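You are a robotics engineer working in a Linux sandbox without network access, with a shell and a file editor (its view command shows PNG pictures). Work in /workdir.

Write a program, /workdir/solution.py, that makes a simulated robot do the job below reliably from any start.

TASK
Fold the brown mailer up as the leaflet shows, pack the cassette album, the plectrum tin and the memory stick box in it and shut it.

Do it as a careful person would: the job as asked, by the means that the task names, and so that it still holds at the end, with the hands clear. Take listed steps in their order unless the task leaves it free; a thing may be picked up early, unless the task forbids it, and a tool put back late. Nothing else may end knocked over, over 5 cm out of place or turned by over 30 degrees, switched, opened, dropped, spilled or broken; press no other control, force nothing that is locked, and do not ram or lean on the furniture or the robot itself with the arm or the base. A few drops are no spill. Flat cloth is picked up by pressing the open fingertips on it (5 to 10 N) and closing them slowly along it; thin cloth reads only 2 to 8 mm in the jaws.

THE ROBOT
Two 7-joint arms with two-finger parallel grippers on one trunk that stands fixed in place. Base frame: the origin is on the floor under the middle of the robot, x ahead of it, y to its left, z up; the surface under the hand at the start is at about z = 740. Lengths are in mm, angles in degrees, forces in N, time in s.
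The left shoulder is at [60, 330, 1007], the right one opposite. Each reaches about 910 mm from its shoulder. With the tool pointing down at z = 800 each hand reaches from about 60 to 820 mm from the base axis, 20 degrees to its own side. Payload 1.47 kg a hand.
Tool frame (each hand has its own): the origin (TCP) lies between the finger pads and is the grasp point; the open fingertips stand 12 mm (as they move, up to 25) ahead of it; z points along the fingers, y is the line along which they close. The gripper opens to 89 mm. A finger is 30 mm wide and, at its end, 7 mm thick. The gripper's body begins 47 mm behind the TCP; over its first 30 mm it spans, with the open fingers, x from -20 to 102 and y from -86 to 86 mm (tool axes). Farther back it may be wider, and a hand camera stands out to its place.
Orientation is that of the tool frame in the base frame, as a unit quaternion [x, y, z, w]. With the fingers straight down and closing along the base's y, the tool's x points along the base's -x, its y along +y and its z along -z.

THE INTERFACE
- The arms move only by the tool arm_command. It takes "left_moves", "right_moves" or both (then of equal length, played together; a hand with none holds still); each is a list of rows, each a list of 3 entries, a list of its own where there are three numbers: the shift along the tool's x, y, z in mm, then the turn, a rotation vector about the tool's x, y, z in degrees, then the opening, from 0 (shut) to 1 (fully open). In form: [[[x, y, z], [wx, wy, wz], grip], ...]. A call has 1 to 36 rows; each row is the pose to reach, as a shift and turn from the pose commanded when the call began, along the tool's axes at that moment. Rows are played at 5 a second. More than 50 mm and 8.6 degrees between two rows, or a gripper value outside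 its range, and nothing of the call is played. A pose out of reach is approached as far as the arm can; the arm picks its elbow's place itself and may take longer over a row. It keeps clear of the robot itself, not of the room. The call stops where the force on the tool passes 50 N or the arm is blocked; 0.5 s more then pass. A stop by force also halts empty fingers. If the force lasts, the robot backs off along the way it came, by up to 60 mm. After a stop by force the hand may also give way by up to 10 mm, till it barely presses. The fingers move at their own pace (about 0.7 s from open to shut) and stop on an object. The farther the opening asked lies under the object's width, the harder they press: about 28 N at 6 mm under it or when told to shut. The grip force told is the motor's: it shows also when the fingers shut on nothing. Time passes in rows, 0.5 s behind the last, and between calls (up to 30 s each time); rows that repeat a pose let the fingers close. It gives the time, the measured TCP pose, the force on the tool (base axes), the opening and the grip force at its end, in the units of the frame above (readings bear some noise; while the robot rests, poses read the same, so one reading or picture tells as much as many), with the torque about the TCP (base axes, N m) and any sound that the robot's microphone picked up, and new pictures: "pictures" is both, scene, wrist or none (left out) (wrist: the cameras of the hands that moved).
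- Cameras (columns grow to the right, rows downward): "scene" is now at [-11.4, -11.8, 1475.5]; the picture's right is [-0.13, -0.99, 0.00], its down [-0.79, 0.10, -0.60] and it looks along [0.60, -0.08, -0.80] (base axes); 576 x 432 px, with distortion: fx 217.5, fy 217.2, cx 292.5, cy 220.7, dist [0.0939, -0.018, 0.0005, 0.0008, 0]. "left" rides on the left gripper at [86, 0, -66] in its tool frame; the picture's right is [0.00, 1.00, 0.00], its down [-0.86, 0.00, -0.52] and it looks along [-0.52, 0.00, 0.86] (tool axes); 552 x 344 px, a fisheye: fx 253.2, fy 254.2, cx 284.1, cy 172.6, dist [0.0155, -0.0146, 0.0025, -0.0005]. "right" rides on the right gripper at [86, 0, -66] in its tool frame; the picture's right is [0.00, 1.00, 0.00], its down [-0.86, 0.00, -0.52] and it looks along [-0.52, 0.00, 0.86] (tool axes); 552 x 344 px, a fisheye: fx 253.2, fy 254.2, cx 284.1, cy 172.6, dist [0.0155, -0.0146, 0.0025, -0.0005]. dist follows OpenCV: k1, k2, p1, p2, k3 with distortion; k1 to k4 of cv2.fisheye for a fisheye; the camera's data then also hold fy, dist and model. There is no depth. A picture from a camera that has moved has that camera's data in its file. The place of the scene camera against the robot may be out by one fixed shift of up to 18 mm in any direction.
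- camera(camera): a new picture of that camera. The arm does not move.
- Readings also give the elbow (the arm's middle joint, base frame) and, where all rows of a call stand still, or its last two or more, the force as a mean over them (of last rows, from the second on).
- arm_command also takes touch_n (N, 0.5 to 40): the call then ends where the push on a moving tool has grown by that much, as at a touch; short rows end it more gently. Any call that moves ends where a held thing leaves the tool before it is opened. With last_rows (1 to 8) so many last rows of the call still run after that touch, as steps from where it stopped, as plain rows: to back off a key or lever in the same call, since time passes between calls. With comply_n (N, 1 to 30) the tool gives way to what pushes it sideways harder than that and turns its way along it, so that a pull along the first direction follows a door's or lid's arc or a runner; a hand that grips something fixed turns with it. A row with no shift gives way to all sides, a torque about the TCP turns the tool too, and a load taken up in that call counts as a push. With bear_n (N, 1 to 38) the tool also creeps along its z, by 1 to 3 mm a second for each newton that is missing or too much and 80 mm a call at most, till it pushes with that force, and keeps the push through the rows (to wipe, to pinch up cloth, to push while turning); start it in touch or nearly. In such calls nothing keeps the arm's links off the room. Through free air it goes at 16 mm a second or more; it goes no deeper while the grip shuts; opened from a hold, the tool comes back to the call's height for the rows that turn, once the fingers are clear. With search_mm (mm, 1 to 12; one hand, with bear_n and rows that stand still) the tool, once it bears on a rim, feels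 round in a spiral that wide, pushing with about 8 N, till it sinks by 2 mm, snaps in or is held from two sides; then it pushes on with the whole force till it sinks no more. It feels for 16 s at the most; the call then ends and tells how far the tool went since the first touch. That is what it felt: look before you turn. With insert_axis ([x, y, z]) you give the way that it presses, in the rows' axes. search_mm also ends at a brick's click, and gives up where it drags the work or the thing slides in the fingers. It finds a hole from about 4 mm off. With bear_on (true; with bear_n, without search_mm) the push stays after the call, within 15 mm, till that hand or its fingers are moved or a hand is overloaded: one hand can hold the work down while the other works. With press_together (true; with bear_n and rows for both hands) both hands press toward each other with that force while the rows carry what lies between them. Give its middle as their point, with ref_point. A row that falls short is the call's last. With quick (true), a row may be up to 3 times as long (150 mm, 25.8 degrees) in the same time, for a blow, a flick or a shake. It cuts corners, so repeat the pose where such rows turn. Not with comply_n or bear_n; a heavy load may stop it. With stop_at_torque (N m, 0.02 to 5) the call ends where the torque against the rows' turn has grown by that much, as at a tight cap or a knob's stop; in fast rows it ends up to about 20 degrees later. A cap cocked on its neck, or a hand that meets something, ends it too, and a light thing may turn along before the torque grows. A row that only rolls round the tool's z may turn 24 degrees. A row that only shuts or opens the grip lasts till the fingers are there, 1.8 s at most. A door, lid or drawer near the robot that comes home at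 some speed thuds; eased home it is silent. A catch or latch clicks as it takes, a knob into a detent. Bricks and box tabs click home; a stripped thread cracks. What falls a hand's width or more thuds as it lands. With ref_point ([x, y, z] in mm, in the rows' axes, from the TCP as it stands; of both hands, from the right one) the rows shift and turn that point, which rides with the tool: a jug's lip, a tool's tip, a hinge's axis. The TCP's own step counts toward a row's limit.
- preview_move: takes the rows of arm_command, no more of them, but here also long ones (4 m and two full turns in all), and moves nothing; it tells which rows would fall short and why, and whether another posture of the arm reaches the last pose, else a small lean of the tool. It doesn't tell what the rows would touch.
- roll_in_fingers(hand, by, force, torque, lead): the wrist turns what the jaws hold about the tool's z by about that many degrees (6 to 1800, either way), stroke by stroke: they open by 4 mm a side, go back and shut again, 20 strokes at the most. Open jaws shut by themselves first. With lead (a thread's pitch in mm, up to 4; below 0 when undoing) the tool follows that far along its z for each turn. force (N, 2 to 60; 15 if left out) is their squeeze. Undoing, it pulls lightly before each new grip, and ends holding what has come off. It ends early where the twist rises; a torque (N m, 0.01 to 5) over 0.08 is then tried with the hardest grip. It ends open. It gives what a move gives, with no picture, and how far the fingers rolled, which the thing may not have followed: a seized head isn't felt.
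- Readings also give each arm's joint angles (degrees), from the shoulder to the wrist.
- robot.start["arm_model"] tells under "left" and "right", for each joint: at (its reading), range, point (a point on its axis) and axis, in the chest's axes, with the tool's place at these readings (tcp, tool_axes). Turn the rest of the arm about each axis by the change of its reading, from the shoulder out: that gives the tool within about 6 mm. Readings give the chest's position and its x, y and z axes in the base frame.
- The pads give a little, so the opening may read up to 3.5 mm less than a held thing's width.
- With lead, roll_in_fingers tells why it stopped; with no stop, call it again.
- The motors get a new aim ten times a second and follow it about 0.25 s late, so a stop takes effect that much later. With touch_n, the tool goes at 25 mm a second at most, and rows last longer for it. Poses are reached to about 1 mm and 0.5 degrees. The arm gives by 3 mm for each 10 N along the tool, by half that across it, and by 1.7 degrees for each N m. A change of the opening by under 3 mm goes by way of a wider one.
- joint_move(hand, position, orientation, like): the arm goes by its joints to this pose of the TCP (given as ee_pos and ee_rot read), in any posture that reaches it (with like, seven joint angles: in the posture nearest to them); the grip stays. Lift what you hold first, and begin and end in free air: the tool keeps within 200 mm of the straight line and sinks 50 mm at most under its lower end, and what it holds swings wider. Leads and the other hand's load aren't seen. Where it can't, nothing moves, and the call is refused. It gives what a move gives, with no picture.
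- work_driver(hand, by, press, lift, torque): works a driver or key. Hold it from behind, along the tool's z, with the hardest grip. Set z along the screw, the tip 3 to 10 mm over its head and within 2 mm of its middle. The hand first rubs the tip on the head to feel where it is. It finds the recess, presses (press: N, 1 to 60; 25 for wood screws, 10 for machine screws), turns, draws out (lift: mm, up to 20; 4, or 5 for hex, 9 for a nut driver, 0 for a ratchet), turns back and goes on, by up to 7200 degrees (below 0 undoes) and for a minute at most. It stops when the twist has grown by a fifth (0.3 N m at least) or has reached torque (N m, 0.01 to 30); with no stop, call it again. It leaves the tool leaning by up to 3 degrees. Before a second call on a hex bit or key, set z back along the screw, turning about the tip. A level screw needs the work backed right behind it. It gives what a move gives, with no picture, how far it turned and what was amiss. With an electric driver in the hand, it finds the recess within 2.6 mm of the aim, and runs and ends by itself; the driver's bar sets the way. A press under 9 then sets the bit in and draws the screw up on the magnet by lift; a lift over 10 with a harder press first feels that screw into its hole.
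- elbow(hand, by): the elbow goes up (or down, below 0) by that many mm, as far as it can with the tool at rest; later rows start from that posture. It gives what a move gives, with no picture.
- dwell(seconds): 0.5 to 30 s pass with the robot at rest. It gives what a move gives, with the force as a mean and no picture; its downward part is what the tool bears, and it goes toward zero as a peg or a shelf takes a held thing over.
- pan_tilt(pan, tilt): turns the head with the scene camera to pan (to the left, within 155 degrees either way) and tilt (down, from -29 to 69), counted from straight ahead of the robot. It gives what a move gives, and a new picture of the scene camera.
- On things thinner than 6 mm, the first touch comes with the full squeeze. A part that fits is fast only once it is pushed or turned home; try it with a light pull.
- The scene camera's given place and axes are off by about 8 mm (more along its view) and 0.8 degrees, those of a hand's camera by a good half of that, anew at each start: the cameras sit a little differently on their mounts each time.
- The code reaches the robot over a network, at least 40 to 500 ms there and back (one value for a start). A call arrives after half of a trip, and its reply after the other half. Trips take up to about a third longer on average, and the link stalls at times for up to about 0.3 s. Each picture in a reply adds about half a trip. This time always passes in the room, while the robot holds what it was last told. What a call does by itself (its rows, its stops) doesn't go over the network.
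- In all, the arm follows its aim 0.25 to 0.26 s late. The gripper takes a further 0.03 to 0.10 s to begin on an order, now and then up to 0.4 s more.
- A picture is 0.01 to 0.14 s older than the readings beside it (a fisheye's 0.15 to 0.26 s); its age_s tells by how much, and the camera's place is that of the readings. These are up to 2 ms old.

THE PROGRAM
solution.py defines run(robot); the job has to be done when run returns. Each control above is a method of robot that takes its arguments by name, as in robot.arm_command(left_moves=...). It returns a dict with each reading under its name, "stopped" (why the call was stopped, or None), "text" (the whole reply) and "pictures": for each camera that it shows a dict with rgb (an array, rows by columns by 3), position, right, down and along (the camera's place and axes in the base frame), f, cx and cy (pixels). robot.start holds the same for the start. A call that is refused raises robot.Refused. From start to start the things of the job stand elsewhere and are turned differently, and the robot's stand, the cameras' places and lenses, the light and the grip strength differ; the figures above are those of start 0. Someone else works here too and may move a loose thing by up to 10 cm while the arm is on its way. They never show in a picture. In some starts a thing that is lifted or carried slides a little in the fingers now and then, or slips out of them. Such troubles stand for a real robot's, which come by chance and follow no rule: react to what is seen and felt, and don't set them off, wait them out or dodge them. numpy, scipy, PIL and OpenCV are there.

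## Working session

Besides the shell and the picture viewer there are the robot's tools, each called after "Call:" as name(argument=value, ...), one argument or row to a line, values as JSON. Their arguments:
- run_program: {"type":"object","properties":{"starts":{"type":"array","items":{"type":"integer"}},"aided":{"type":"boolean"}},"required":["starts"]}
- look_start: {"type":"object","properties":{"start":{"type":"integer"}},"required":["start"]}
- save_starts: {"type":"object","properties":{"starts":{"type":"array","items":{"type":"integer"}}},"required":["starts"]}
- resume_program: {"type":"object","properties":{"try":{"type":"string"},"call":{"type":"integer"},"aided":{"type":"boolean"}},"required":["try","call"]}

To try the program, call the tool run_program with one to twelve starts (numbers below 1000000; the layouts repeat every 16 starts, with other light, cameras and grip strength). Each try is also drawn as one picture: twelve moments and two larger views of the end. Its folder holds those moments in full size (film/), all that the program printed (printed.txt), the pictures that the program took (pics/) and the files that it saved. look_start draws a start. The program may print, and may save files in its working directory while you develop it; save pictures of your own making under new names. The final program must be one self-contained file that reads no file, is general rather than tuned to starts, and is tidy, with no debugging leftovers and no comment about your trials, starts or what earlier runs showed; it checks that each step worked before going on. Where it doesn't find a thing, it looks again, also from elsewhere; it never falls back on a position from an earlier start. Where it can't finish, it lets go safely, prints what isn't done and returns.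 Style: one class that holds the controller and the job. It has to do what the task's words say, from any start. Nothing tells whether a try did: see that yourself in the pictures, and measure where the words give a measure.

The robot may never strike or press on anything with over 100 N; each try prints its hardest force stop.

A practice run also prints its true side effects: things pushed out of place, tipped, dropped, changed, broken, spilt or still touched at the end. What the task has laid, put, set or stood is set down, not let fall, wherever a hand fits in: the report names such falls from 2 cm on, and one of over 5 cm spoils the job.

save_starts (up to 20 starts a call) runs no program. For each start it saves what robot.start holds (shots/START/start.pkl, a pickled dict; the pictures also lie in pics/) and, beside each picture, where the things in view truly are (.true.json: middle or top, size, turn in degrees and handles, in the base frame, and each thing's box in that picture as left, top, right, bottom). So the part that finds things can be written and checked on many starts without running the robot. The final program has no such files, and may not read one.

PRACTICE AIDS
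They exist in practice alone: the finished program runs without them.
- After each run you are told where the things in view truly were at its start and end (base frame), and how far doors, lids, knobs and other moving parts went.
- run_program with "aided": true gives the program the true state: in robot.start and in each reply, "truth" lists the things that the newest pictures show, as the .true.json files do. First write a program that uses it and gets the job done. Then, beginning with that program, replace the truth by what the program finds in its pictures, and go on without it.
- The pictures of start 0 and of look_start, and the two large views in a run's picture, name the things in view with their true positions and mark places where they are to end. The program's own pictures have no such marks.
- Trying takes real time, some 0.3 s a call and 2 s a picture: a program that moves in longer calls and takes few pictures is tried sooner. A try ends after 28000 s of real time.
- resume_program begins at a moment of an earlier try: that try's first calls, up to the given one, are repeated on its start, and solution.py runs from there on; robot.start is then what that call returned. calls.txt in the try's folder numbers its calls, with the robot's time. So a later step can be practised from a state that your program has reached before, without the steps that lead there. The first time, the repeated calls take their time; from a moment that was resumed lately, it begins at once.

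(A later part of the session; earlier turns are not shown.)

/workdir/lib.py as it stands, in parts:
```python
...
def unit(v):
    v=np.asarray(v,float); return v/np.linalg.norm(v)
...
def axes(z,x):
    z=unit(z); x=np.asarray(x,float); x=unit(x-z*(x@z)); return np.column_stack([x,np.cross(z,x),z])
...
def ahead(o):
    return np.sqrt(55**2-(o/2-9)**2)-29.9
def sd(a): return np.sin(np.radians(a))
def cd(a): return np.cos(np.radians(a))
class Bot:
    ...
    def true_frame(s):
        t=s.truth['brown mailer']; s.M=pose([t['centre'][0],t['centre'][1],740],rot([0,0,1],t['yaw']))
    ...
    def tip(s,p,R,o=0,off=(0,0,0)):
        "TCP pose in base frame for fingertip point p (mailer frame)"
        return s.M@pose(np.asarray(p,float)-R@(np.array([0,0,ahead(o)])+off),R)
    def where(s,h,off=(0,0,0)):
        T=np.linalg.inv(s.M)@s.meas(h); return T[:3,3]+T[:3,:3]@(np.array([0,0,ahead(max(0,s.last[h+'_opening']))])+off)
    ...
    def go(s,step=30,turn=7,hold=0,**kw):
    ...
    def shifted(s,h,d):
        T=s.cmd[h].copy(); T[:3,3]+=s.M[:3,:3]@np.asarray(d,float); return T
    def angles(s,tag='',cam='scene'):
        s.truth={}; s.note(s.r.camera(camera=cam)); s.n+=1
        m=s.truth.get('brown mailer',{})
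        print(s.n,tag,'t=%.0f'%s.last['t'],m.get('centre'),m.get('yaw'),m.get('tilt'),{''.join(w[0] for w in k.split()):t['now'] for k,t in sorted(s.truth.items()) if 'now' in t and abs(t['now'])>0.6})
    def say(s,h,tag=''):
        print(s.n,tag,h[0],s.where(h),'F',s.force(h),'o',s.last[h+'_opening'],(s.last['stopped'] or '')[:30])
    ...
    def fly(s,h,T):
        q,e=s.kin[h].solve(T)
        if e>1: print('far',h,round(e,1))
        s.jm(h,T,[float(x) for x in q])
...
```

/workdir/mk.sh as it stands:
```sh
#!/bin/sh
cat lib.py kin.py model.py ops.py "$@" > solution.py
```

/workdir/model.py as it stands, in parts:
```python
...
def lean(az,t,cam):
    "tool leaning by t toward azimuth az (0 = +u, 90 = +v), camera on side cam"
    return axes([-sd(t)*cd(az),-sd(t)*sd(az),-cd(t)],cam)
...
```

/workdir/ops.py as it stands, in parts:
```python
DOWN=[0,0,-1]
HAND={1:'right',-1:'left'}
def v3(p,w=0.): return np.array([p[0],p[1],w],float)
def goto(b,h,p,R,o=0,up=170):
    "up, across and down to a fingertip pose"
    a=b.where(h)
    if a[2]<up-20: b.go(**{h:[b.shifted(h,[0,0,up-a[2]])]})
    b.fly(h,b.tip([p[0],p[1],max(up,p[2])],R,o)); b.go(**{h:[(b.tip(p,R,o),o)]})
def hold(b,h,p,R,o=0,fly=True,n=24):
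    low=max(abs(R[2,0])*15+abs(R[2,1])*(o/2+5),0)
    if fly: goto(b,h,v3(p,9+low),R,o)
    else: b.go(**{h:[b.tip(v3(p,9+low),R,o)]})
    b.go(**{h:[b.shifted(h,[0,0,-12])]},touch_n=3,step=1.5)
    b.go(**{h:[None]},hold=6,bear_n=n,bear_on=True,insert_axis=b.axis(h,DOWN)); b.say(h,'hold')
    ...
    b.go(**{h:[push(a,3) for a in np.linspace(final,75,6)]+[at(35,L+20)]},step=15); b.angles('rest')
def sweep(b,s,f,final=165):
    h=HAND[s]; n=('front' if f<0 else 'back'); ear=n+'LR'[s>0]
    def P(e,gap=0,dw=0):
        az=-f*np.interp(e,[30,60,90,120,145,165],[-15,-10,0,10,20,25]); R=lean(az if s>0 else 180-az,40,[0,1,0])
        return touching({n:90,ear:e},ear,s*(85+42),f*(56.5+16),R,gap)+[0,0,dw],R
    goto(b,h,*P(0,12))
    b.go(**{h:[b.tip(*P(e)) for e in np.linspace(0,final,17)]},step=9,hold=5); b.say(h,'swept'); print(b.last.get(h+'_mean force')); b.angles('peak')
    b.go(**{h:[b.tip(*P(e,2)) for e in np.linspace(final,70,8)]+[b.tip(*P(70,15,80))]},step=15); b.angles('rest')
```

Call:
run_program(
  starts=[1],
  aided=true,
)

```text
start 1: the program ran to its end; ended at 106 s after 44 calls; force stops 0; side effects: none; picture: runs/024_start1/film.png
truly, at the start (base frame, mm): brown mailer middle [440.0, -29.0, 741.0], turned -99.0 degrees; cassette album middle [639.0, 195.0, 774.0], turned -32.0 degrees; brown mailer inside top [444.0, -30.0, 743.0], turned -99.0 degrees; plectrum tin middle [521.0, -358.0, 748.0], turned 122.0 degrees; memory stick box middle [392.0, -361.0, 748.0], turned 141.0 degrees; brown mailer right inner wall middle [408.0, -234.0, 741.0], turned to 0.0 degrees (shut 90.0, open 0.0); brown mailer right wall top middle [414.0, -194.0, 741.0], turned to 0.0 degrees (shut 90.0, open 0.0); brown mailer right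 outer wall middle [421.0, -154.0, 741.0], turned to -0.0 degrees (shut 90.0, open 0.0); brown mailer right back ear middle [515.0, -153.0, 741.0], turned to 0.0 degrees (shut 90.0, open 0.0); brown mailer left front ear middle [365.0, 94.0, 741.0], turned to -0.0 degrees (shut 90.0, open 0.0); brown mailer right front ear middle [332.0, -124.0, 741.0], turned to -0.0 degrees (shut 90.0, open 0.0); brown mailer left outer wall middle [459.0, 95.0, 741.0], turned to -0.0 degrees (shut 90.0, open 0.0); brown mailer front wall middle [347.0, -15.0, 741.0], turned to -0.0 degrees (shut 90.0, open 0.0); brown mailer left wall top middle [466.0, 135.0, 741.0], turned to 0.0 degrees (shut 90.0, open 0.0); green-dot piano key middle [370.0, -441.0, 748.0], turned -88.0 degrees; brown mailer right lid wing middle [608.0, -162.0, 741.0], turned to 0.0 degrees (shut 90.0, open 0.0)
truly, at the end (base frame, mm): brown mailer middle [437.0, -29.0, 742.0], turned -99.0 degrees; cassette album middle [639.0, 195.0, 774.0], turned -32.0 degrees; brown mailer inside top [441.0, -30.0, 743.0], turned -99.0 degrees; plectrum tin middle [521.0, -358.0, 748.0], turned 122.0 degrees; memory stick box middle [392.0, -361.0, 748.0], turned 141.0 degrees; brown mailer right wall top middle [411.0, -194.0, 742.0], turned to 0.7 degrees (shut 90.0, open 0.0); brown mailer right outer wall middle [418.0, -154.0, 742.0], turned to -0.0 degrees (shut 90.0, open 0.0); brown mailer right inner wall middle [405.0, -234.0, 742.0], turned to -0.0 degrees (shut 90.0, open 0.0); brown mailer back wall middle [530.0, -43.0, 742.0], turned to -0.0 degrees (shut 90.0, open 0.0); brown mailer right front ear middle [328.0, -124.0, 742.0], turned to 0.1 degrees (shut 90.0, open 0.0); brown mailer left back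 ear middle [545.0, 66.0, 742.0], turned to 0.0 degrees (shut 90.0, open 0.0); brown mailer left outer wall middle [456.0, 95.0, 742.0], turned to 0.0 degrees (shut 90.0, open 0.0); brown mailer right back ear middle [512.0, -152.0, 742.0], turned to 0.1 degrees (shut 90.0, open 0.0); brown mailer front wall middle [344.0, -15.0, 742.0], turned to 0.0 degrees (shut 90.0, open 0.0); brown mailer left wall top middle [462.0, 136.0, 742.0], turned to -0.0 degrees (shut 90.0, open 0.0); brown mailer left front ear middle [362.0, 94.0, 742.0], turned to 0.0 degrees (shut 90.0, open 0.0)
truly, parts that move: brown mailer right inner wall turns from 90 (shut) to 0 (open) degrees: 0 at the start, 0 to 0 on the way, -0 at the end; brown mailer right wall top turns from 90 (shut) to 0 (open) degrees: 0 at the start, 0 to 0.7 on the way, 0.7 at the end; brown mailer right outer wall turns from 90 (shut) to 0 (open) degrees: -0 at the start, -0.1 to -0 on the way, -0 at the end; brown mailer right back ear turns from 90 (shut) to 0 (open) degrees: 0 at the start, 0 to 0.1 on the way, 0.1 at the end; brown mailer left front ear turns from 90 (shut) to 0 (open) degrees: -0 at the start, -0 to -0 on the way, 0 at the end; brown mailer right front ear turns from 90 (shut) to 0 (open) degrees: -0 at the start, -0 to 0.1 on the way, 0.1 at the end; brown mailer left outer wall turns from 90 (shut) to 0 (open) degrees: -0 at the start, -0 to -0 on the way, 0 at the end; brown mailer front wall turns from 90 (shut) to 0 (open) degrees: -0 at the start, -0 to -0 on the way, 0 at the end
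l 3 1.5 0 moved [ 0.6  0.1 -0.7] F [-1.2 -0.8  4.3] rot [-0.   0.2  0.2]
l 6 3 0 moved [ 0.8  0.1 -1.2] F [-2.1 -0.6  7.1] rot [-0.   0.7  0.1]
l 9 5 0 moved [ 0.9  0.3 -1.8] F [-3.3 -0.   9.8] rot [-0.1  0.8  0.1]
l 9 7 0 moved [ 2.7 -0.  -1.7] F [-4.  -0.5  8.9] rot [-0.1  0.9  0.1]
l 9 7 1.5 moved [ 2.9  0.  -1.7] F [-3.3 -1.4  9.4] rot [-0.2  0.9  0.3]
l 9 7 -1.5 moved [ 3.4 -0.1 -1.7] F [-3.   1.5 10.1] rot [ 0.1  0.8 -0.1]
l 9 5 0 moved [ 3.3 -0.1 -1.8] F [ 2.8 -0.1 13.9] rot [-0.   0.7  0. ]
later [ 1.3 -0.2 14. ]
14  t=35 [438.0, -28.0, 741.0] -99.0 0 {}
r 3 1.5 0 moved [ 1.4 -0.8  0.1] F [-1.1  1.1  2.5] rot [-0.1  0.2 -0.1]
r 6 3 0 moved [ 1.4 -0.8 -0.1] F [ 1.2 -0.3  7.5] rot [-0.1  0.2 -0.1]
r 9 5 0 moved [ 1.5 -0.9 -0.2] F [ 2.4  0.5 12.1] rot [-0.   0.5 -0.1]
r 9 7 0 moved [ 1.6 -0.8 -0.2] F [-1.6  0.6 11.2] rot [-0.   0.7 -0.1]
r 9 7 1.5 moved [ 1.7 -0.9 -0.1] F [-3.4 -1.1 10.7] rot [-0.1  0.9  0. ]
r 9 7 -1.5 moved [ 1.8 -0.9 -0.1] F [-3.3  0.6 10.5] rot [0.1 1.  0. ]
r 9 5 0 moved [ 1.6 -0.8 -0.1] F [-0.9  0.1 10.5] rot [-0.   0.7  0. ]
later [-1.5  0.5 10.5]
27  t=72 [438.0, -28.0, 742.0] -99.0 0 {}
r 3 1.5 0 moved [ 0.5  0.2 -0.3] F [-1.2 -1.   3.6] rot [-0.1  0.3  0.1]
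r 6 3 0 moved [ 1.   0.4 -0.8] F [-1.6  0.6  9.6] rot [0.  0.5 0.1]
r 9 5 0 moved [ 1.   0.5 -1.1] F [-2.1 -2.2 15.9] rot [-0.2  0.8  0. ]
r 9 7 0 moved [ 1.2  0.5 -1. ] F [-4.7 -0.3 14.2] rot [-0.1  1.   0. ]
r 9 7 1.5 moved [ 1.5  0.9 -1.3] F [-5.  -3.8 14.4] rot [-0.3  1.   0.1]
r 9 7 -1.5 moved [ 1.8  0.8 -1.2] F [-3.8  1.3 15. ] rot [-0.   0.9  0. ]
r 9 5 0 moved [ 1.7  0.9 -1.3] F [-1.3 -0.6 16.4] rot [-0.1  0.7 -0.1]
later [-0.8 -1.  16. ]
41  t=106 [437.0, -29.0, 742.0] -99.0 0 {'rwt': 0.7}
```

```bash
cd /workdir; python - <<'E'
s=open('ops.py').read()
a=s.index('def hold'); z=s.index('def sweep')
s=s[:a]+'''def give(b,h):
    "how far the tool gives per newton, mailer frame"
    r=b.M[:3,:3].T@(b.kin[h].shoulder-b.cmd[h][:3,3]); r[2]=0; r=unit(r); t=np.cross([0,0,1],r); z=np.array([0,0,1.])
    return 0.5*np.outer(r,r)+0.7*np.outer(t,t)+0.55*np.outer(z,z)-0.24*(np.outer(r,z)+np.outer(z,r))
def mean(b,h): return b.M[:3,:3].T@np.array(b.last.get(h+'_mean force',b.last[h+'_force']))
def load(b,h,want,F=np.zeros(3),tries=3,tol=2.5):
    "shift the aim until the force on the tool is want"
    for i in range(tries):
        b.go(**{h:[b.shifted(h,-give(b,h)@(np.asarray(want,float)-F))]},step=4,hold=4); F=mean(b,h)
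        if np.linalg.norm(F-want)<tol: break
    return F
def hold(b,h,p,R,o=0,fly=True,n=26,brace=(0,0)):
    low=max(abs(R[2,0])*15+abs(R[2,1])*(o/2+5),0)
    if fly: goto(b,h,v3(p,9+low),R,o)
    else: b.go(**{h:[b.tip(v3(p,9+low),R,o)]})
    b.go(**{h:[b.shifted(h,[0,0,-12])]},touch_n=3,step=1.5)
    print(b.n,'hold',load(b,h,v3(brace,n)),b.where(h))
def pry(b,h,H,out,L,R,top=52):
    "shut finger beside a flat panel's edge, pushed against it and raised"
    at=lambda x,w:b.tip(H+out*(x+15)+[0,0,w],R)
    goto(b,h,H+out*(L+21)+[0,0,7],R)
    b.go(**{h:[at(L+6,-1)]},touch_n=2,step=1)
    b.go(**{h:[at(L+5,-1),at(L-3,-1)]},step=2,hold=4); f=mean(b,h)@out
    for i in range(3):
        if f>6.5: break
        b.go(**{h:[b.shifted(h,-out*min(4,(8.5-f)*0.6))]},step=2,hold=4); f=mean(b,h)@out
    c=b.where(h)-H; x0=c@out-15; over=x0-((np.linalg.inv(b.M)@b.cmd[h])[:3,3]+R[:,2]*ahead(0)-H)@out+15
    print(b.n,'edge',round(x0-L,1),'over',round(over,1),'w',round(c[2],1),mean(b,h))
    b.go(**{h:[at(x0-L+(L-over*(1-a/90))*cd(a),(L-over*(1-a/90))*sd(a)) for a in np.linspace(0,top,14)[1:]]},step=3,hold=3); b.say(h,'bite1')
    return x0-L
def swing(b,h,hinge,out,L,R,final,press=()):
    out=v3(out); H=v3(hinge)
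    H=H+out*pry(b,h,H,out,L,R)
    at=lambda x,w:b.tip(H+out*(x+15)+[0,0,w],R)
    d=0.24*L; r=L-d*0.85
    b.go(**{h:[b.shifted(h,out*(L*0.4+10)),at(L+6,L*0.4-d)]},step=15); b.angles('rest1')
    P=[at(L*cd(a)+1.5*sd(a)-1,max(L*0.4-d,L*sd(a)+1.5-d*(1-a/600))) for a in np.linspace(20,85,9)]
    b.go(**{h:P},step=8); b.say(h,'85')
    push=lambda a,g=0:at(r*cd(a)+(1.5+g)*sd(a),1.5+r*sd(a)-(1.5+g)*cd(a))
    b.go(**{h:[push(a) for a in np.linspace(95,final,8)]},step=8,hold=5); b.say(h,'final'); print(mean(b,h)); b.angles('peak')
    for n in press:
        print(load(b,h,out*n*0.3+[0,0,n],mean(b,h),tries=4),b.where(h)); b.angles('press')
    b.go(**{h:[push(a,3) for a in np.linspace(final,75,6)]+[at(35,L+20)]},step=15); b.angles('rest')
'''+s[z:]
open('ops.py','w').write(s)
E
cat > e10.py <<'E'
def run(robot):
    b=Bot(robot); b.true_frame()
    b.go(left=[(None,0)],right=[(None,0)])
    s=1; h=HAND[s]; g=HAND[-s]
    b.fly(h,b.tip([100,-100,200],axes(DOWN,[0,1,0])))
    hold(b,g,(-s*25,36),lean(90+s*75,28,[0,1,0]),brace=(0,4))
    swing(b,h,(28,-56.5),(0,-1),75,axes(DOWN,[0,1,0]),150,press=(12,18,26))
E
./mk.sh e10.py
```

```text
(no output)
```

Call:
run_program(
  starts=[1,12],
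  aided=true,
)

```text
start 1: the program ran to its end; ended at 73 s after 33 calls; force stops 0; side effects: order box is still touched; picture: runs/025_start1/film.png
truly, at the start (base frame, mm): brown mailer middle [440.0, -29.0, 741.0], turned -99.0 degrees; cassette album middle [639.0, 195.0, 774.0], turned -32.0 degrees; brown mailer inside top [444.0, -30.0, 743.0], turned -99.0 degrees; plectrum tin middle [521.0, -358.0, 748.0], turned 122.0 degrees; memory stick box middle [392.0, -361.0, 748.0], turned 141.0 degrees; brown mailer right inner wall middle [408.0, -234.0, 741.0], turned to 0.0 degrees (shut 90.0, open 0.0); brown mailer right wall top middle [414.0, -194.0, 741.0], turned to 0.0 degrees (shut 90.0, open 0.0); brown mailer right outer wall middle [421.0, -154.0, 741.0], turned to -0.0 degrees (shut 90.0, open 0.0); brown mailer right back ear middle [515.0, -153.0, 741.0], turned to 0.0 degrees (shut 90.0, open 0.0); brown mailer left front ear middle [365.0, 94.0, 741.0], turned to -0.0 degrees (shut 90.0, open 0.0); brown mailer right front ear middle [332.0, -124.0, 741.0], turned to -0.0 degrees (shut 90.0, open 0.0); brown mailer left outer wall middle [459.0, 95.0, 741.0], turned to -0.0 degrees (shut 90.0, open 0.0); brown mailer front wall middle [347.0, -15.0, 741.0], turned to -0.0 degrees (shut 90.0, open 0.0); brown mailer left wall top middle [466.0, 135.0, 741.0], turned to 0.0 degrees (shut 90.0, open 0.0); green-dot piano key middle [370.0, -441.0, 748.0], turned -88.0 degrees; brown mailer right lid wing middle [608.0, -162.0, 741.0], turned to 0.0 degrees (shut 90.0, open 0.0)
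truly, at the end (base frame, mm): brown mailer middle [454.0, -31.0, 741.0], turned -97.0 degrees; cassette album middle [639.0, 195.0, 774.0], turned -32.0 degrees; brown mailer inside top [458.0, -32.0, 743.0], turned -97.0 degrees; plectrum tin middle [521.0, -358.0, 748.0], turned 122.0 degrees; memory stick box middle [392.0, -361.0, 748.0], turned 141.0 degrees; brown mailer back wall middle [548.0, -42.0, 742.0], turned to 0.0 degrees (shut 90.0, open 0.0); brown mailer left outer wall middle [469.0, 94.0, 742.0], turned to 0.0 degrees (shut 90.0, open 0.0); brown mailer left back ear middle [559.0, 67.0, 742.0], turned to 0.1 degrees (shut 90.0, open 0.0); brown mailer front wall middle [361.0, -20.0, 742.0], turned to 0.0 degrees (shut 90.0, open 0.0); brown mailer left wall top middle [473.0, 134.0, 742.0], turned to -0.0 degrees (shut 90.0, open 0.0); brown mailer left front ear middle [375.0, 89.0, 742.0], turned to 0.0 degrees (shut 90.0, open 0.0); brown mailer right front ear middle [349.0, -130.0, 742.0], turned to 0.0 degrees (shut 90.0, open 0.0); brown mailer right back ear middle [533.0, -152.0, 742.0], turned to 0.0 degrees (shut 90.0, open 0.0); brown mailer right outer wall middle [439.0, -156.0, 742.0], turned to 0.1 degrees (shut 90.0, open 0.0); brown mailer lid middle [639.0, -53.0, 742.0], turned to -0.0 degrees (shut 90.0, open 0.0); brown mailer left inner wall middle [478.0, 174.0, 742.0], turned to -0.0 degrees (shut 90.0, open 0.0)
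truly, parts that move: brown mailer right inner wall turns from 90 (shut) to 0 (open) degrees: 0 at the start, 0 to 0 on the way, 0 at the end; brown mailer right wall top turns from 90 (shut) to 0 (open) degrees: 0 at the start, 0 to 0 on the way, -0 at the end; brown mailer right outer wall turns from 90 (shut) to 0 (open) degrees: -0 at the start, -0 to 0.1 on the way, 0.1 at the end; brown mailer right back ear turns from 90 (shut) to 0 (open) degrees: 0 at the start, 0 to 0 on the way, 0 at the end; brown mailer left front ear turns from 90 (shut) to 0 (open) degrees: -0 at the start, -0 to -0 on the way, 0 at the end; brown mailer right front ear turns from 90 (shut) to 0 (open) degrees: -0 at the start, -0 to -0 on the way, 0 at the end; brown mailer left outer wall turns from 90 (shut) to 0 (open) degrees: -0 at the start, -0 to -0 on the way, 0 at the end; brown mailer front wall turns from 90 (shut) to 0 (open) degrees: -0 at the start, -0 to -0 on the way, 0 at the end
5 hold [ 0.1  2.8 24.3] [-25.4  35.7   4.2]
14 edge -10.0 over 2.0 w 0.1 [ 0.7 -4.4  1. ]
15 bite1 r [  26.8 -108.7   58.5] F [ 0.5  0.4 -0.9] o 0.0 
17 rest1 t=43 [454.0, -31.0, 741.0] -97.0 0 {}
18 85 r [ 27.4 -68.6  60.6] F [-0.1 -0.  -0.3] o 0.0 
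19 final r [ 26.6 -11.3  33.6] F [-0.5  0.4  0.8] o 0.0 
[ 0.2 -0.1 -0. ]
20 peak t=52 [454.0, -31.0, 741.0] -97.0 0 {}
[-0.  -0.1 -0.3] [ 36.9 -11.1   9.2]
25 press t=60 [454.0, -31.0, 741.0] -97.0 0 {}
[-1.  -4.5 18.4] [ 38.9 -10.5   2.5]
29 press t=66 [454.0, -31.0, 741.0] -97.0 0 {}
[ 1.1 -9.  27.1] [ 38.8 -10.5   2.4]
31 press t=68 [454.0, -31.0, 741.0] -97.0 0 {}
33 rest t=73 [454.0, -31.0, 741.0] -97.0 0 {}

start 12: the program ran to its end; ended at 76 s after 34 calls; force stops 0; side effects: order box is still touched; picture: runs/025_start12/film.png
truly, at the start (base frame, mm): brown mailer middle [332.0, 104.0, 741.0], turned -117.0 degrees; cassette album middle [564.0, 294.0, 774.0], turned -25.0 degrees; brown mailer inside top [336.0, 102.0, 743.0], turned -117.0 degrees; plectrum tin middle [643.0, -117.0, 748.0], turned -170.0 degrees; memory stick box middle [540.0, -175.0, 748.0], turned 179.0 degrees; yellow-dot piano key middle [489.0, -348.0, 748.0], turned -90.0 degrees; black piano key middle [510.0, -403.0, 753.0], turned -92.0 degrees; purple-dot piano key middle [489.0, -451.0, 748.0], turned -88.0 degrees; black piano key middle [510.0, -507.0, 753.0], turned -91.0 degrees; black piano key middle [340.0, -392.0, 753.0], turned -89.0 degrees; brown mailer left inner wall middle [425.0, 289.0, 741.0], turned to 0.0 degrees (shut 90.0, open 0.0); brown mailer left wall top middle [407.0, 253.0, 741.0], turned to 0.0 degrees (shut 90.0, open 0.0); green-dot piano key middle [319.0, -341.0, 748.0], turned -88.0 degrees; brown mailer left outer wall middle [389.0, 216.0, 741.0], turned to -0.0 degrees (shut 90.0, open 0.0); brown mailer left back ear middle [464.0, 161.0, 741.0], turned to 0.0 degrees (shut 90.0, open 0.0); red-dot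 piano key middle [319.0, -447.0, 748.0], turned -92.0 degrees
truly, at the end (base frame, mm): brown mailer middle [342.0, 99.0, 741.0], turned -115.0 degrees; cassette album middle [564.0, 294.0, 774.0], turned -25.0 degrees; brown mailer inside top [346.0, 98.0, 743.0], turned -115.0 degrees; plectrum tin middle [643.0, -117.0, 748.0], turned -170.0 degrees; memory stick box middle [540.0, -175.0, 748.0], turned 179.0 degrees; brown mailer back wall middle [427.0, 59.0, 742.0], turned to 0.0 degrees (shut 90.0, open 0.0); brown mailer left outer wall middle [397.0, 213.0, 742.0], turned to 0.0 degrees (shut 90.0, open 0.0); brown mailer left back ear middle [473.0, 159.0, 742.0], turned to 0.0 degrees (shut 90.0, open 0.0); brown mailer front wall middle [258.0, 140.0, 742.0], turned to 1.1 degrees (shut 90.0, open 0.0); brown mailer left wall top middle [414.0, 250.0, 742.0], turned to -0.0 degrees (shut 90.0, open 0.0); brown mailer left front ear middle [306.0, 239.0, 742.0], turned to 0.0 degrees (shut 90.0, open 0.0); brown mailer right front ear middle [211.0, 40.0, 742.0], turned to 0.0 degrees (shut 90.0, open 0.0); brown mailer right back ear middle [379.0, -40.0, 742.0], turned to 0.0 degrees (shut 90.0, open 0.0); brown mailer lid middle [511.0, 19.0, 742.0], turned to -0.0 degrees (shut 90.0, open 0.0); brown mailer right outer wall middle [288.0, -14.0, 742.0], turned to 0.0 degrees (shut 90.0, open 0.0); brown mailer left lid wing middle [555.0, 114.0, 742.0], turned to -0.0 degrees (shut 90.0, open 0.0)
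truly, parts that move: brown mailer left inner wall turns from 90 (shut) to 0 (open) degrees: 0 at the start, 0 to 0 on the way, -0 at the end; brown mailer left wall top turns from 90 (shut) to 0 (open) degrees: 0 at the start, 0 to 0 on the way, -0 at the end; brown mailer left outer wall turns from 90 (shut) to 0 (open) degrees: -0 at the start, -0 to -0 on the way, 0 at the end; brown mailer left back ear turns from 90 (shut) to 0 (open) degrees: 0 at the start, 0 to 0 on the way, 0 at the end; brown mailer right front ear turns from 90 (shut) to 0 (open) degrees: -0 at the start, -0 to -0 on the way, 0 at the end; brown mailer front wall turns from 90 (shut) to 0 (open) degrees: -0 at the start, -0 to 1.1 on the way, 1.1 at the end; brown mailer right outer wall turns from 90 (shut) to 0 (open) degrees: -0 at the start, -0 to -0 on the way, 0 at the end; brown mailer right wall top turns from 90 (shut) to 0 (open) degrees: 0 at the start, 0 to 0 on the way, -0 at the end
5 hold [ 0.7  2.9 24. ] [-25.2  35.2   4.5]
14 edge -10.6 over 2.1 w 0.1 [ 1.  -3.9  1.7]
15 bite1 r [  27.6 -108.7   58.6] F [ 0.4 -0.   0.1] o 0.0 
17 rest1 t=44 [342.0, 99.0, 741.0] -116.0 0 {'fw': 1.1}
18 85 r [ 27.  -69.1  61.5] F [ 0.4 -0.3  1.1] o 0.0 
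19 final r [ 28.5 -11.7  33.9] F [0.  0.1 0.8] o 0.0 
[-0.3 -0.1  0. ]
20 peak t=53 [342.0, 99.0, 741.0] -115.0 0 {'fw': 1.1}
[-0.1 -0.2 -0. ] [39.6 -2.4  8. ]
25 press t=61 [342.0, 99.0, 741.0] -115.0 0 {'fw': 1.1}
[ 1.1 -6.4 18.9] [41.8 -1.2  2.6]
29 press t=68 [342.0, 99.0, 741.0] -115.0 0 {'fw': 1.1}
[ 0.2 -7.4 26.1] [41.8 -1.2  2.5]
32 press t=72 [342.0, 99.0, 741.0] -115.0 0 {'fw': 1.1}
34 rest t=76 [342.0, 99.0, 741.0] -115.0 0 {'fw': 1.1}
```

```bash
cd /workdir; ls; cat lib.py; cat ops.py
```

```text
__pycache__
cam.py
clear.py
d1.py
d2.py
e1.py
e10.py
e11.py
e12.py
e2.py
e3.py
e4.py
e5.py
e6.py
e7.py
e8.py
e9.py
g.py
kin.py
lib.py
mk.sh
model.py
o1.py
ops.py
pics
runs
shots
solution.py
start0
tools_view.py
v
import numpy as np
from scipy.spatial.transform import Rotation as Rot
np.set_printoptions(precision=1,suppress=True,linewidth=200)
def unit(v):
    v=np.asarray(v,float); return v/np.linalg.norm(v)
def pose(p,R):
    T=np.eye(4); T[:3,:3]=R; T[:3,3]=p; return T
def axes(z,x):
    z=unit(z); x=np.asarray(x,float); x=unit(x-z*(x@z)); return np.column_stack([x,np.cross(z,x),z])
def rot(ax,deg):
    return Rot.from_rotvec(unit(ax)*np.radians(deg)).as_matrix()
def ahead(o):
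    return np.sqrt(55**2-(o/2-9)**2)-29.9
def sd(a): return np.sin(np.radians(a))
def cd(a): return np.cos(np.radians(a))
class Bot:
    def __init__(s,robot):
        s.r=robot; s.last=robot.start; s.cmd={}; s.grip={}; s.n=0
        for h in ('left','right'):
            s.cmd[h]=s.meas(h); s.grip[h]=min(89,s.last[h+'_opening'])
            if s.grip[h]<2: s.grip[h]=0
            if s.grip[h]>87: s.grip[h]=89
        s.M=np.eye(4); s.truth={}; s.note(robot.start); s.kin={h:Kin(robot.start,h) for h in ('left','right')}
    def note(s,r):
        if 't' in r: s.last=r
        for t in r.get('truth',[]) or []: s.truth[t['name'].replace('brown mailer ','')]=t
    def true_frame(s):
        t=s.truth['brown mailer']; s.M=pose([t['centre'][0],t['centre'][1],740],rot([0,0,1],t['yaw']))
    def meas(s,h):
        return pose(s.last[h+'_ee_pos'],Rot.from_quat(s.last[h+'_ee_rot']).as_matrix())
    def force(s,h): return s.M[:3,:3].T@np.array(s.last[h+'_force'])
    def tip(s,p,R,o=0,off=(0,0,0)):
        "TCP pose in base frame for fingertip point p (mailer frame)"
        return s.M@pose(np.asarray(p,float)-R@(np.array([0,0,ahead(o)])+off),R)
    def where(s,h,off=(0,0,0)):
        T=np.linalg.inv(s.M)@s.meas(h); return T[:3,3]+T[:3,:3]@(np.array([0,0,ahead(max(0,s.last[h+'_opening']))])+off)
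    def jm(s,h,T,like=None):
        kw={} if like is None else dict(like=list(like))
        s.note(s.r.joint_move(hand=h,position=list(T[:3,3]),orientation=list(Rot.from_matrix(T[:3,:3]).as_quat()),**kw)); s.n+=1
        s.cmd[h]=T.copy()
    def go(s,step=30,turn=7,hold=0,**kw):
        "left=[(T,grip)...], right=[...] played together"
        paths={h:[w if isinstance(w,tuple) else (w,None) for w in kw.pop(h)] for h in ('left','right') if h in kw}
        n=max(len(p) for p in paths.values())
        rows={h:[] for h in paths}; cur={h:(s.cmd[h],s.grip[h]) for h in paths}
        for i in range(n):
            k=1; seg={}
            for h,p in paths.items():
                T,g=p[min(i,len(p)-1)]; A,g0=cur[h]
                T=A if T is None else T; g=g0 if g is None else g
                rv=Rot.from_matrix(A[:3,:3].T@T[:3,:3]).as_rotvec()
                k=max(k,int(np.ceil(np.linalg.norm(T[:3,3]-A[:3,3])/step)),int(np.ceil(np.degrees(np.linalg.norm(rv))/turn)))
                seg[h]=(A,T,rv,g0,g); cur[h]=(T,g)
            for h,(A,T,rv,g0,g) in seg.items():
                for j in range(1,k+1):
                    f=j/k; rows[h].append((pose(A[:3,3]+f*(T[:3,3]-A[:3,3]),A[:3,:3]@Rot.from_rotvec(rv*f).as_matrix()),g0+f*(g-g0)))
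        for h in rows: rows[h]+=[rows[h][-1]]*hold
        N=len(next(iter(rows.values()))); pics=kw.pop('pictures',None)
        for a in range(0,N,36):
            args=dict(kw)
            for h in rows:
                Ci=np.linalg.inv(s.cmd[h]); out=[]
                for T,g in rows[h][a:a+36]:
                    D=Ci@T; out.append([[float(x) for x in D[:3,3]],[float(x) for x in Rot.from_matrix(D[:3,:3]).as_rotvec(degrees=True)],float(np.clip(g/89,0,1))])
                args[h+'_moves']=out
            if pics and a+36>=N: args['pictures']=pics
            r=s.r.arm_command(**args); s.note(r); s.n+=1
            for h in rows: s.cmd[h],s.grip[h]=rows[h][a:a+36][-1]
            for l in r['text'].split('\n'):
                if 'out of reach' in l: print('REACH',s.n,l[:170])
            if r['stopped'] or 'bear_n' in kw or 'comply_n' in kw:
                for h in rows: s.cmd[h]=s.meas(h)
            if r['stopped']:
                if 'touch_n' not in kw: print('STOP',s.n,r['stopped'])
                break
        return r
    def shifted(s,h,d):
        T=s.cmd[h].copy(); T[:3,3]+=s.M[:3,:3]@np.asarray(d,float); return T
    def angles(s,tag='',cam='scene'):
        s.truth={}; s.note(s.r.camera(camera=cam)); s.n+=1
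        m=s.truth.get('brown mailer',{})
        print(s.n,tag,'t=%.0f'%s.last['t'],m.get('centre'),m.get('yaw'),m.get('tilt'),{''.join(w[0] for w in k.split()):t['now'] for k,t in sorted(s.truth.items()) if 'now' in t and abs(t['now'])>0.6})
    def say(s,h,tag=''):
        print(s.n,tag,h[0],s.where(h),'F',s.force(h),'o',s.last[h+'_opening'],(s.last['stopped'] or '')[:30])
    def axis(s,h,d):
        return [float(x) for x in s.cmd[h][:3,:3].T@s.M[:3,:3]@unit(d)]
    def fly(s,h,T):
        q,e=s.kin[h].solve(T)
        if e>1: print('far',h,round(e,1))
        s.jm(h,T,[float(x) for x in q])
    def q(s,h): return np.array(s.last[h+'_joint angles'])
DOWN=[0,0,-1]
HAND={1:'right',-1:'left'}
def v3(p,w=0.): return np.array([p[0],p[1],w],float)
def goto(b,h,p,R,o=0,up=170):
    "up, across and down to a fingertip pose"
    a=b.where(h)
    if a[2]<up-20: b.go(**{h:[b.shifted(h,[0,0,up-a[2]])]})
    b.fly(h,b.tip([p[0],p[1],max(up,p[2])],R,o)); b.go(**{h:[(b.tip(p,R,o),o)]})
def give(b,h):
    "how far the tool gives per newton, mailer frame"
    r=b.M[:3,:3].T@(b.kin[h].shoulder-b.cmd[h][:3,3]); r[2]=0; r=unit(r); t=np.cross([0,0,1],r); z=np.array([0,0,1.])
    return 0.5*np.outer(r,r)+0.7*np.outer(t,t)+0.55*np.outer(z,z)-0.24*(np.outer(r,z)+np.outer(z,r))
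def mean(b,h): return b.M[:3,:3].T@np.array(b.last.get(h+'_mean force',b.last[h+'_force']))
def load(b,h,want,F=np.zeros(3),tries=3,tol=2.5):
    "shift the aim until the force on the tool is want"
    for i in range(tries):
        b.go(**{h:[b.shifted(h,-give(b,h)@(np.asarray(want,float)-F))]},step=4,hold=4); F=mean(b,h)
        if np.linalg.norm(F-want)<tol: break
    return F
def hold(b,h,p,R,o=0,fly=True,n=26,brace=(0,0)):
    low=max(abs(R[2,0])*15+abs(R[2,1])*(o/2+5),0)
    if fly: goto(b,h,v3(p,9+low),R,o)
    else: b.go(**{h:[b.tip(v3(p,9+low),R,o)]})
    b.go(**{h:[b.shifted(h,[0,0,-12])]},touch_n=3,step=1.5)
    print(b.n,'hold',load(b,h,v3(brace,n)),b.where(h))
def pry(b,h,H,out,L,R,top=52):
    "shut finger beside a flat panel's edge, pushed against it and raised"
    at=lambda x,w:b.tip(H+out*(x+15)+[0,0,w],R)
    goto(b,h,H+out*(L+21)+[0,0,7],R)
    b.go(**{h:[at(L+6,-1)]},touch_n=2,step=1)
    b.go(**{h:[at(L+5,-1),at(L-3,-1)]},step=2,hold=4); f=mean(b,h)@out
    for i in range(3):
        if f>6.5: break
        b.go(**{h:[b.shifted(h,-out*min(4,(8.5-f)*0.6))]},step=2,hold=4); f=mean(b,h)@out
    c=b.where(h)-H; x0=c@out-15; over=x0-((np.linalg.inv(b.M)@b.cmd[h])[:3,3]+R[:,2]*ahead(0)-H)@out+15
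    print(b.n,'edge',round(x0-L,1),'over',round(over,1),'w',round(c[2],1),mean(b,h))
    b.go(**{h:[at(x0-L+(L-over*(1-a/90))*cd(a),(L-over*(1-a/90))*sd(a)) for a in np.linspace(0,top,14)[1:]]},step=3,hold=3); b.say(h,'bite1')
    return x0-L
def swing(b,h,hinge,out,L,R,final,press=()):
    out=v3(out); H=v3(hinge)
    H=H+out*pry(b,h,H,out,L,R)
    at=lambda x,w:b.tip(H+out*(x+15)+[0,0,w],R)
    d=0.24*L; r=L-d*0.85
    b.go(**{h:[b.shifted(h,out*(L*0.4+10)),at(L+6,L*0.4-d)]},step=15); b.angles('rest1')
    P=[at(L*cd(a)+1.5*sd(a)-1,max(L*0.4-d,L*sd(a)+1.5-d*(1-a/600))) for a in np.linspace(20,85,9)]
    b.go(**{h:P},step=8); b.say(h,'85')
    push=lambda a,g=0:at(r*cd(a)+(1.5+g)*sd(a),1.5+r*sd(a)-(1.5+g)*cd(a))
    b.go(**{h:[push(a) for a in np.linspace(95,final,8)]},step=8,hold=5); b.say(h,'final'); print(mean(b,h)); b.angles('peak')
    for n in press:
        print(load(b,h,out*n*0.3+[0,0,n],mean(b,h),tries=4),b.where(h)); b.angles('press')
    b.go(**{h:[push(a,3) for a in np.linspace(final,75,6)]+[at(35,L+20)]},step=15); b.angles('rest')
def sweep(b,s,f,final=165):
    h=HAND[s]; n=('front' if f<0 else 'back'); ear=n+'LR'[s>0]
    def P(e,gap=0,dw=0):
        az=-f*np.interp(e,[30,60,90,120,145,165],[-15,-10,0,10,20,25]); R=lean(az if s>0 else 180-az,40,[0,1,0])
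        return touching({n:90,ear:e},ear,s*(85+42),f*(56.5+16),R,gap)+[0,0,dw],R
    goto(b,h,*P(0,12))
    b.go(**{h:[b.tip(*P(e)) for e in np.linspace(0,final,17)]},step=9,hold=5); b.say(h,'swept'); print(b.last.get(h+'_mean force')); b.angles('peak')
    b.go(**{h:[b.tip(*P(e,2)) for e in np.linspace(final,70,8)]+[b.tip(*P(70,15,80))]},step=15); b.angles('rest')
```

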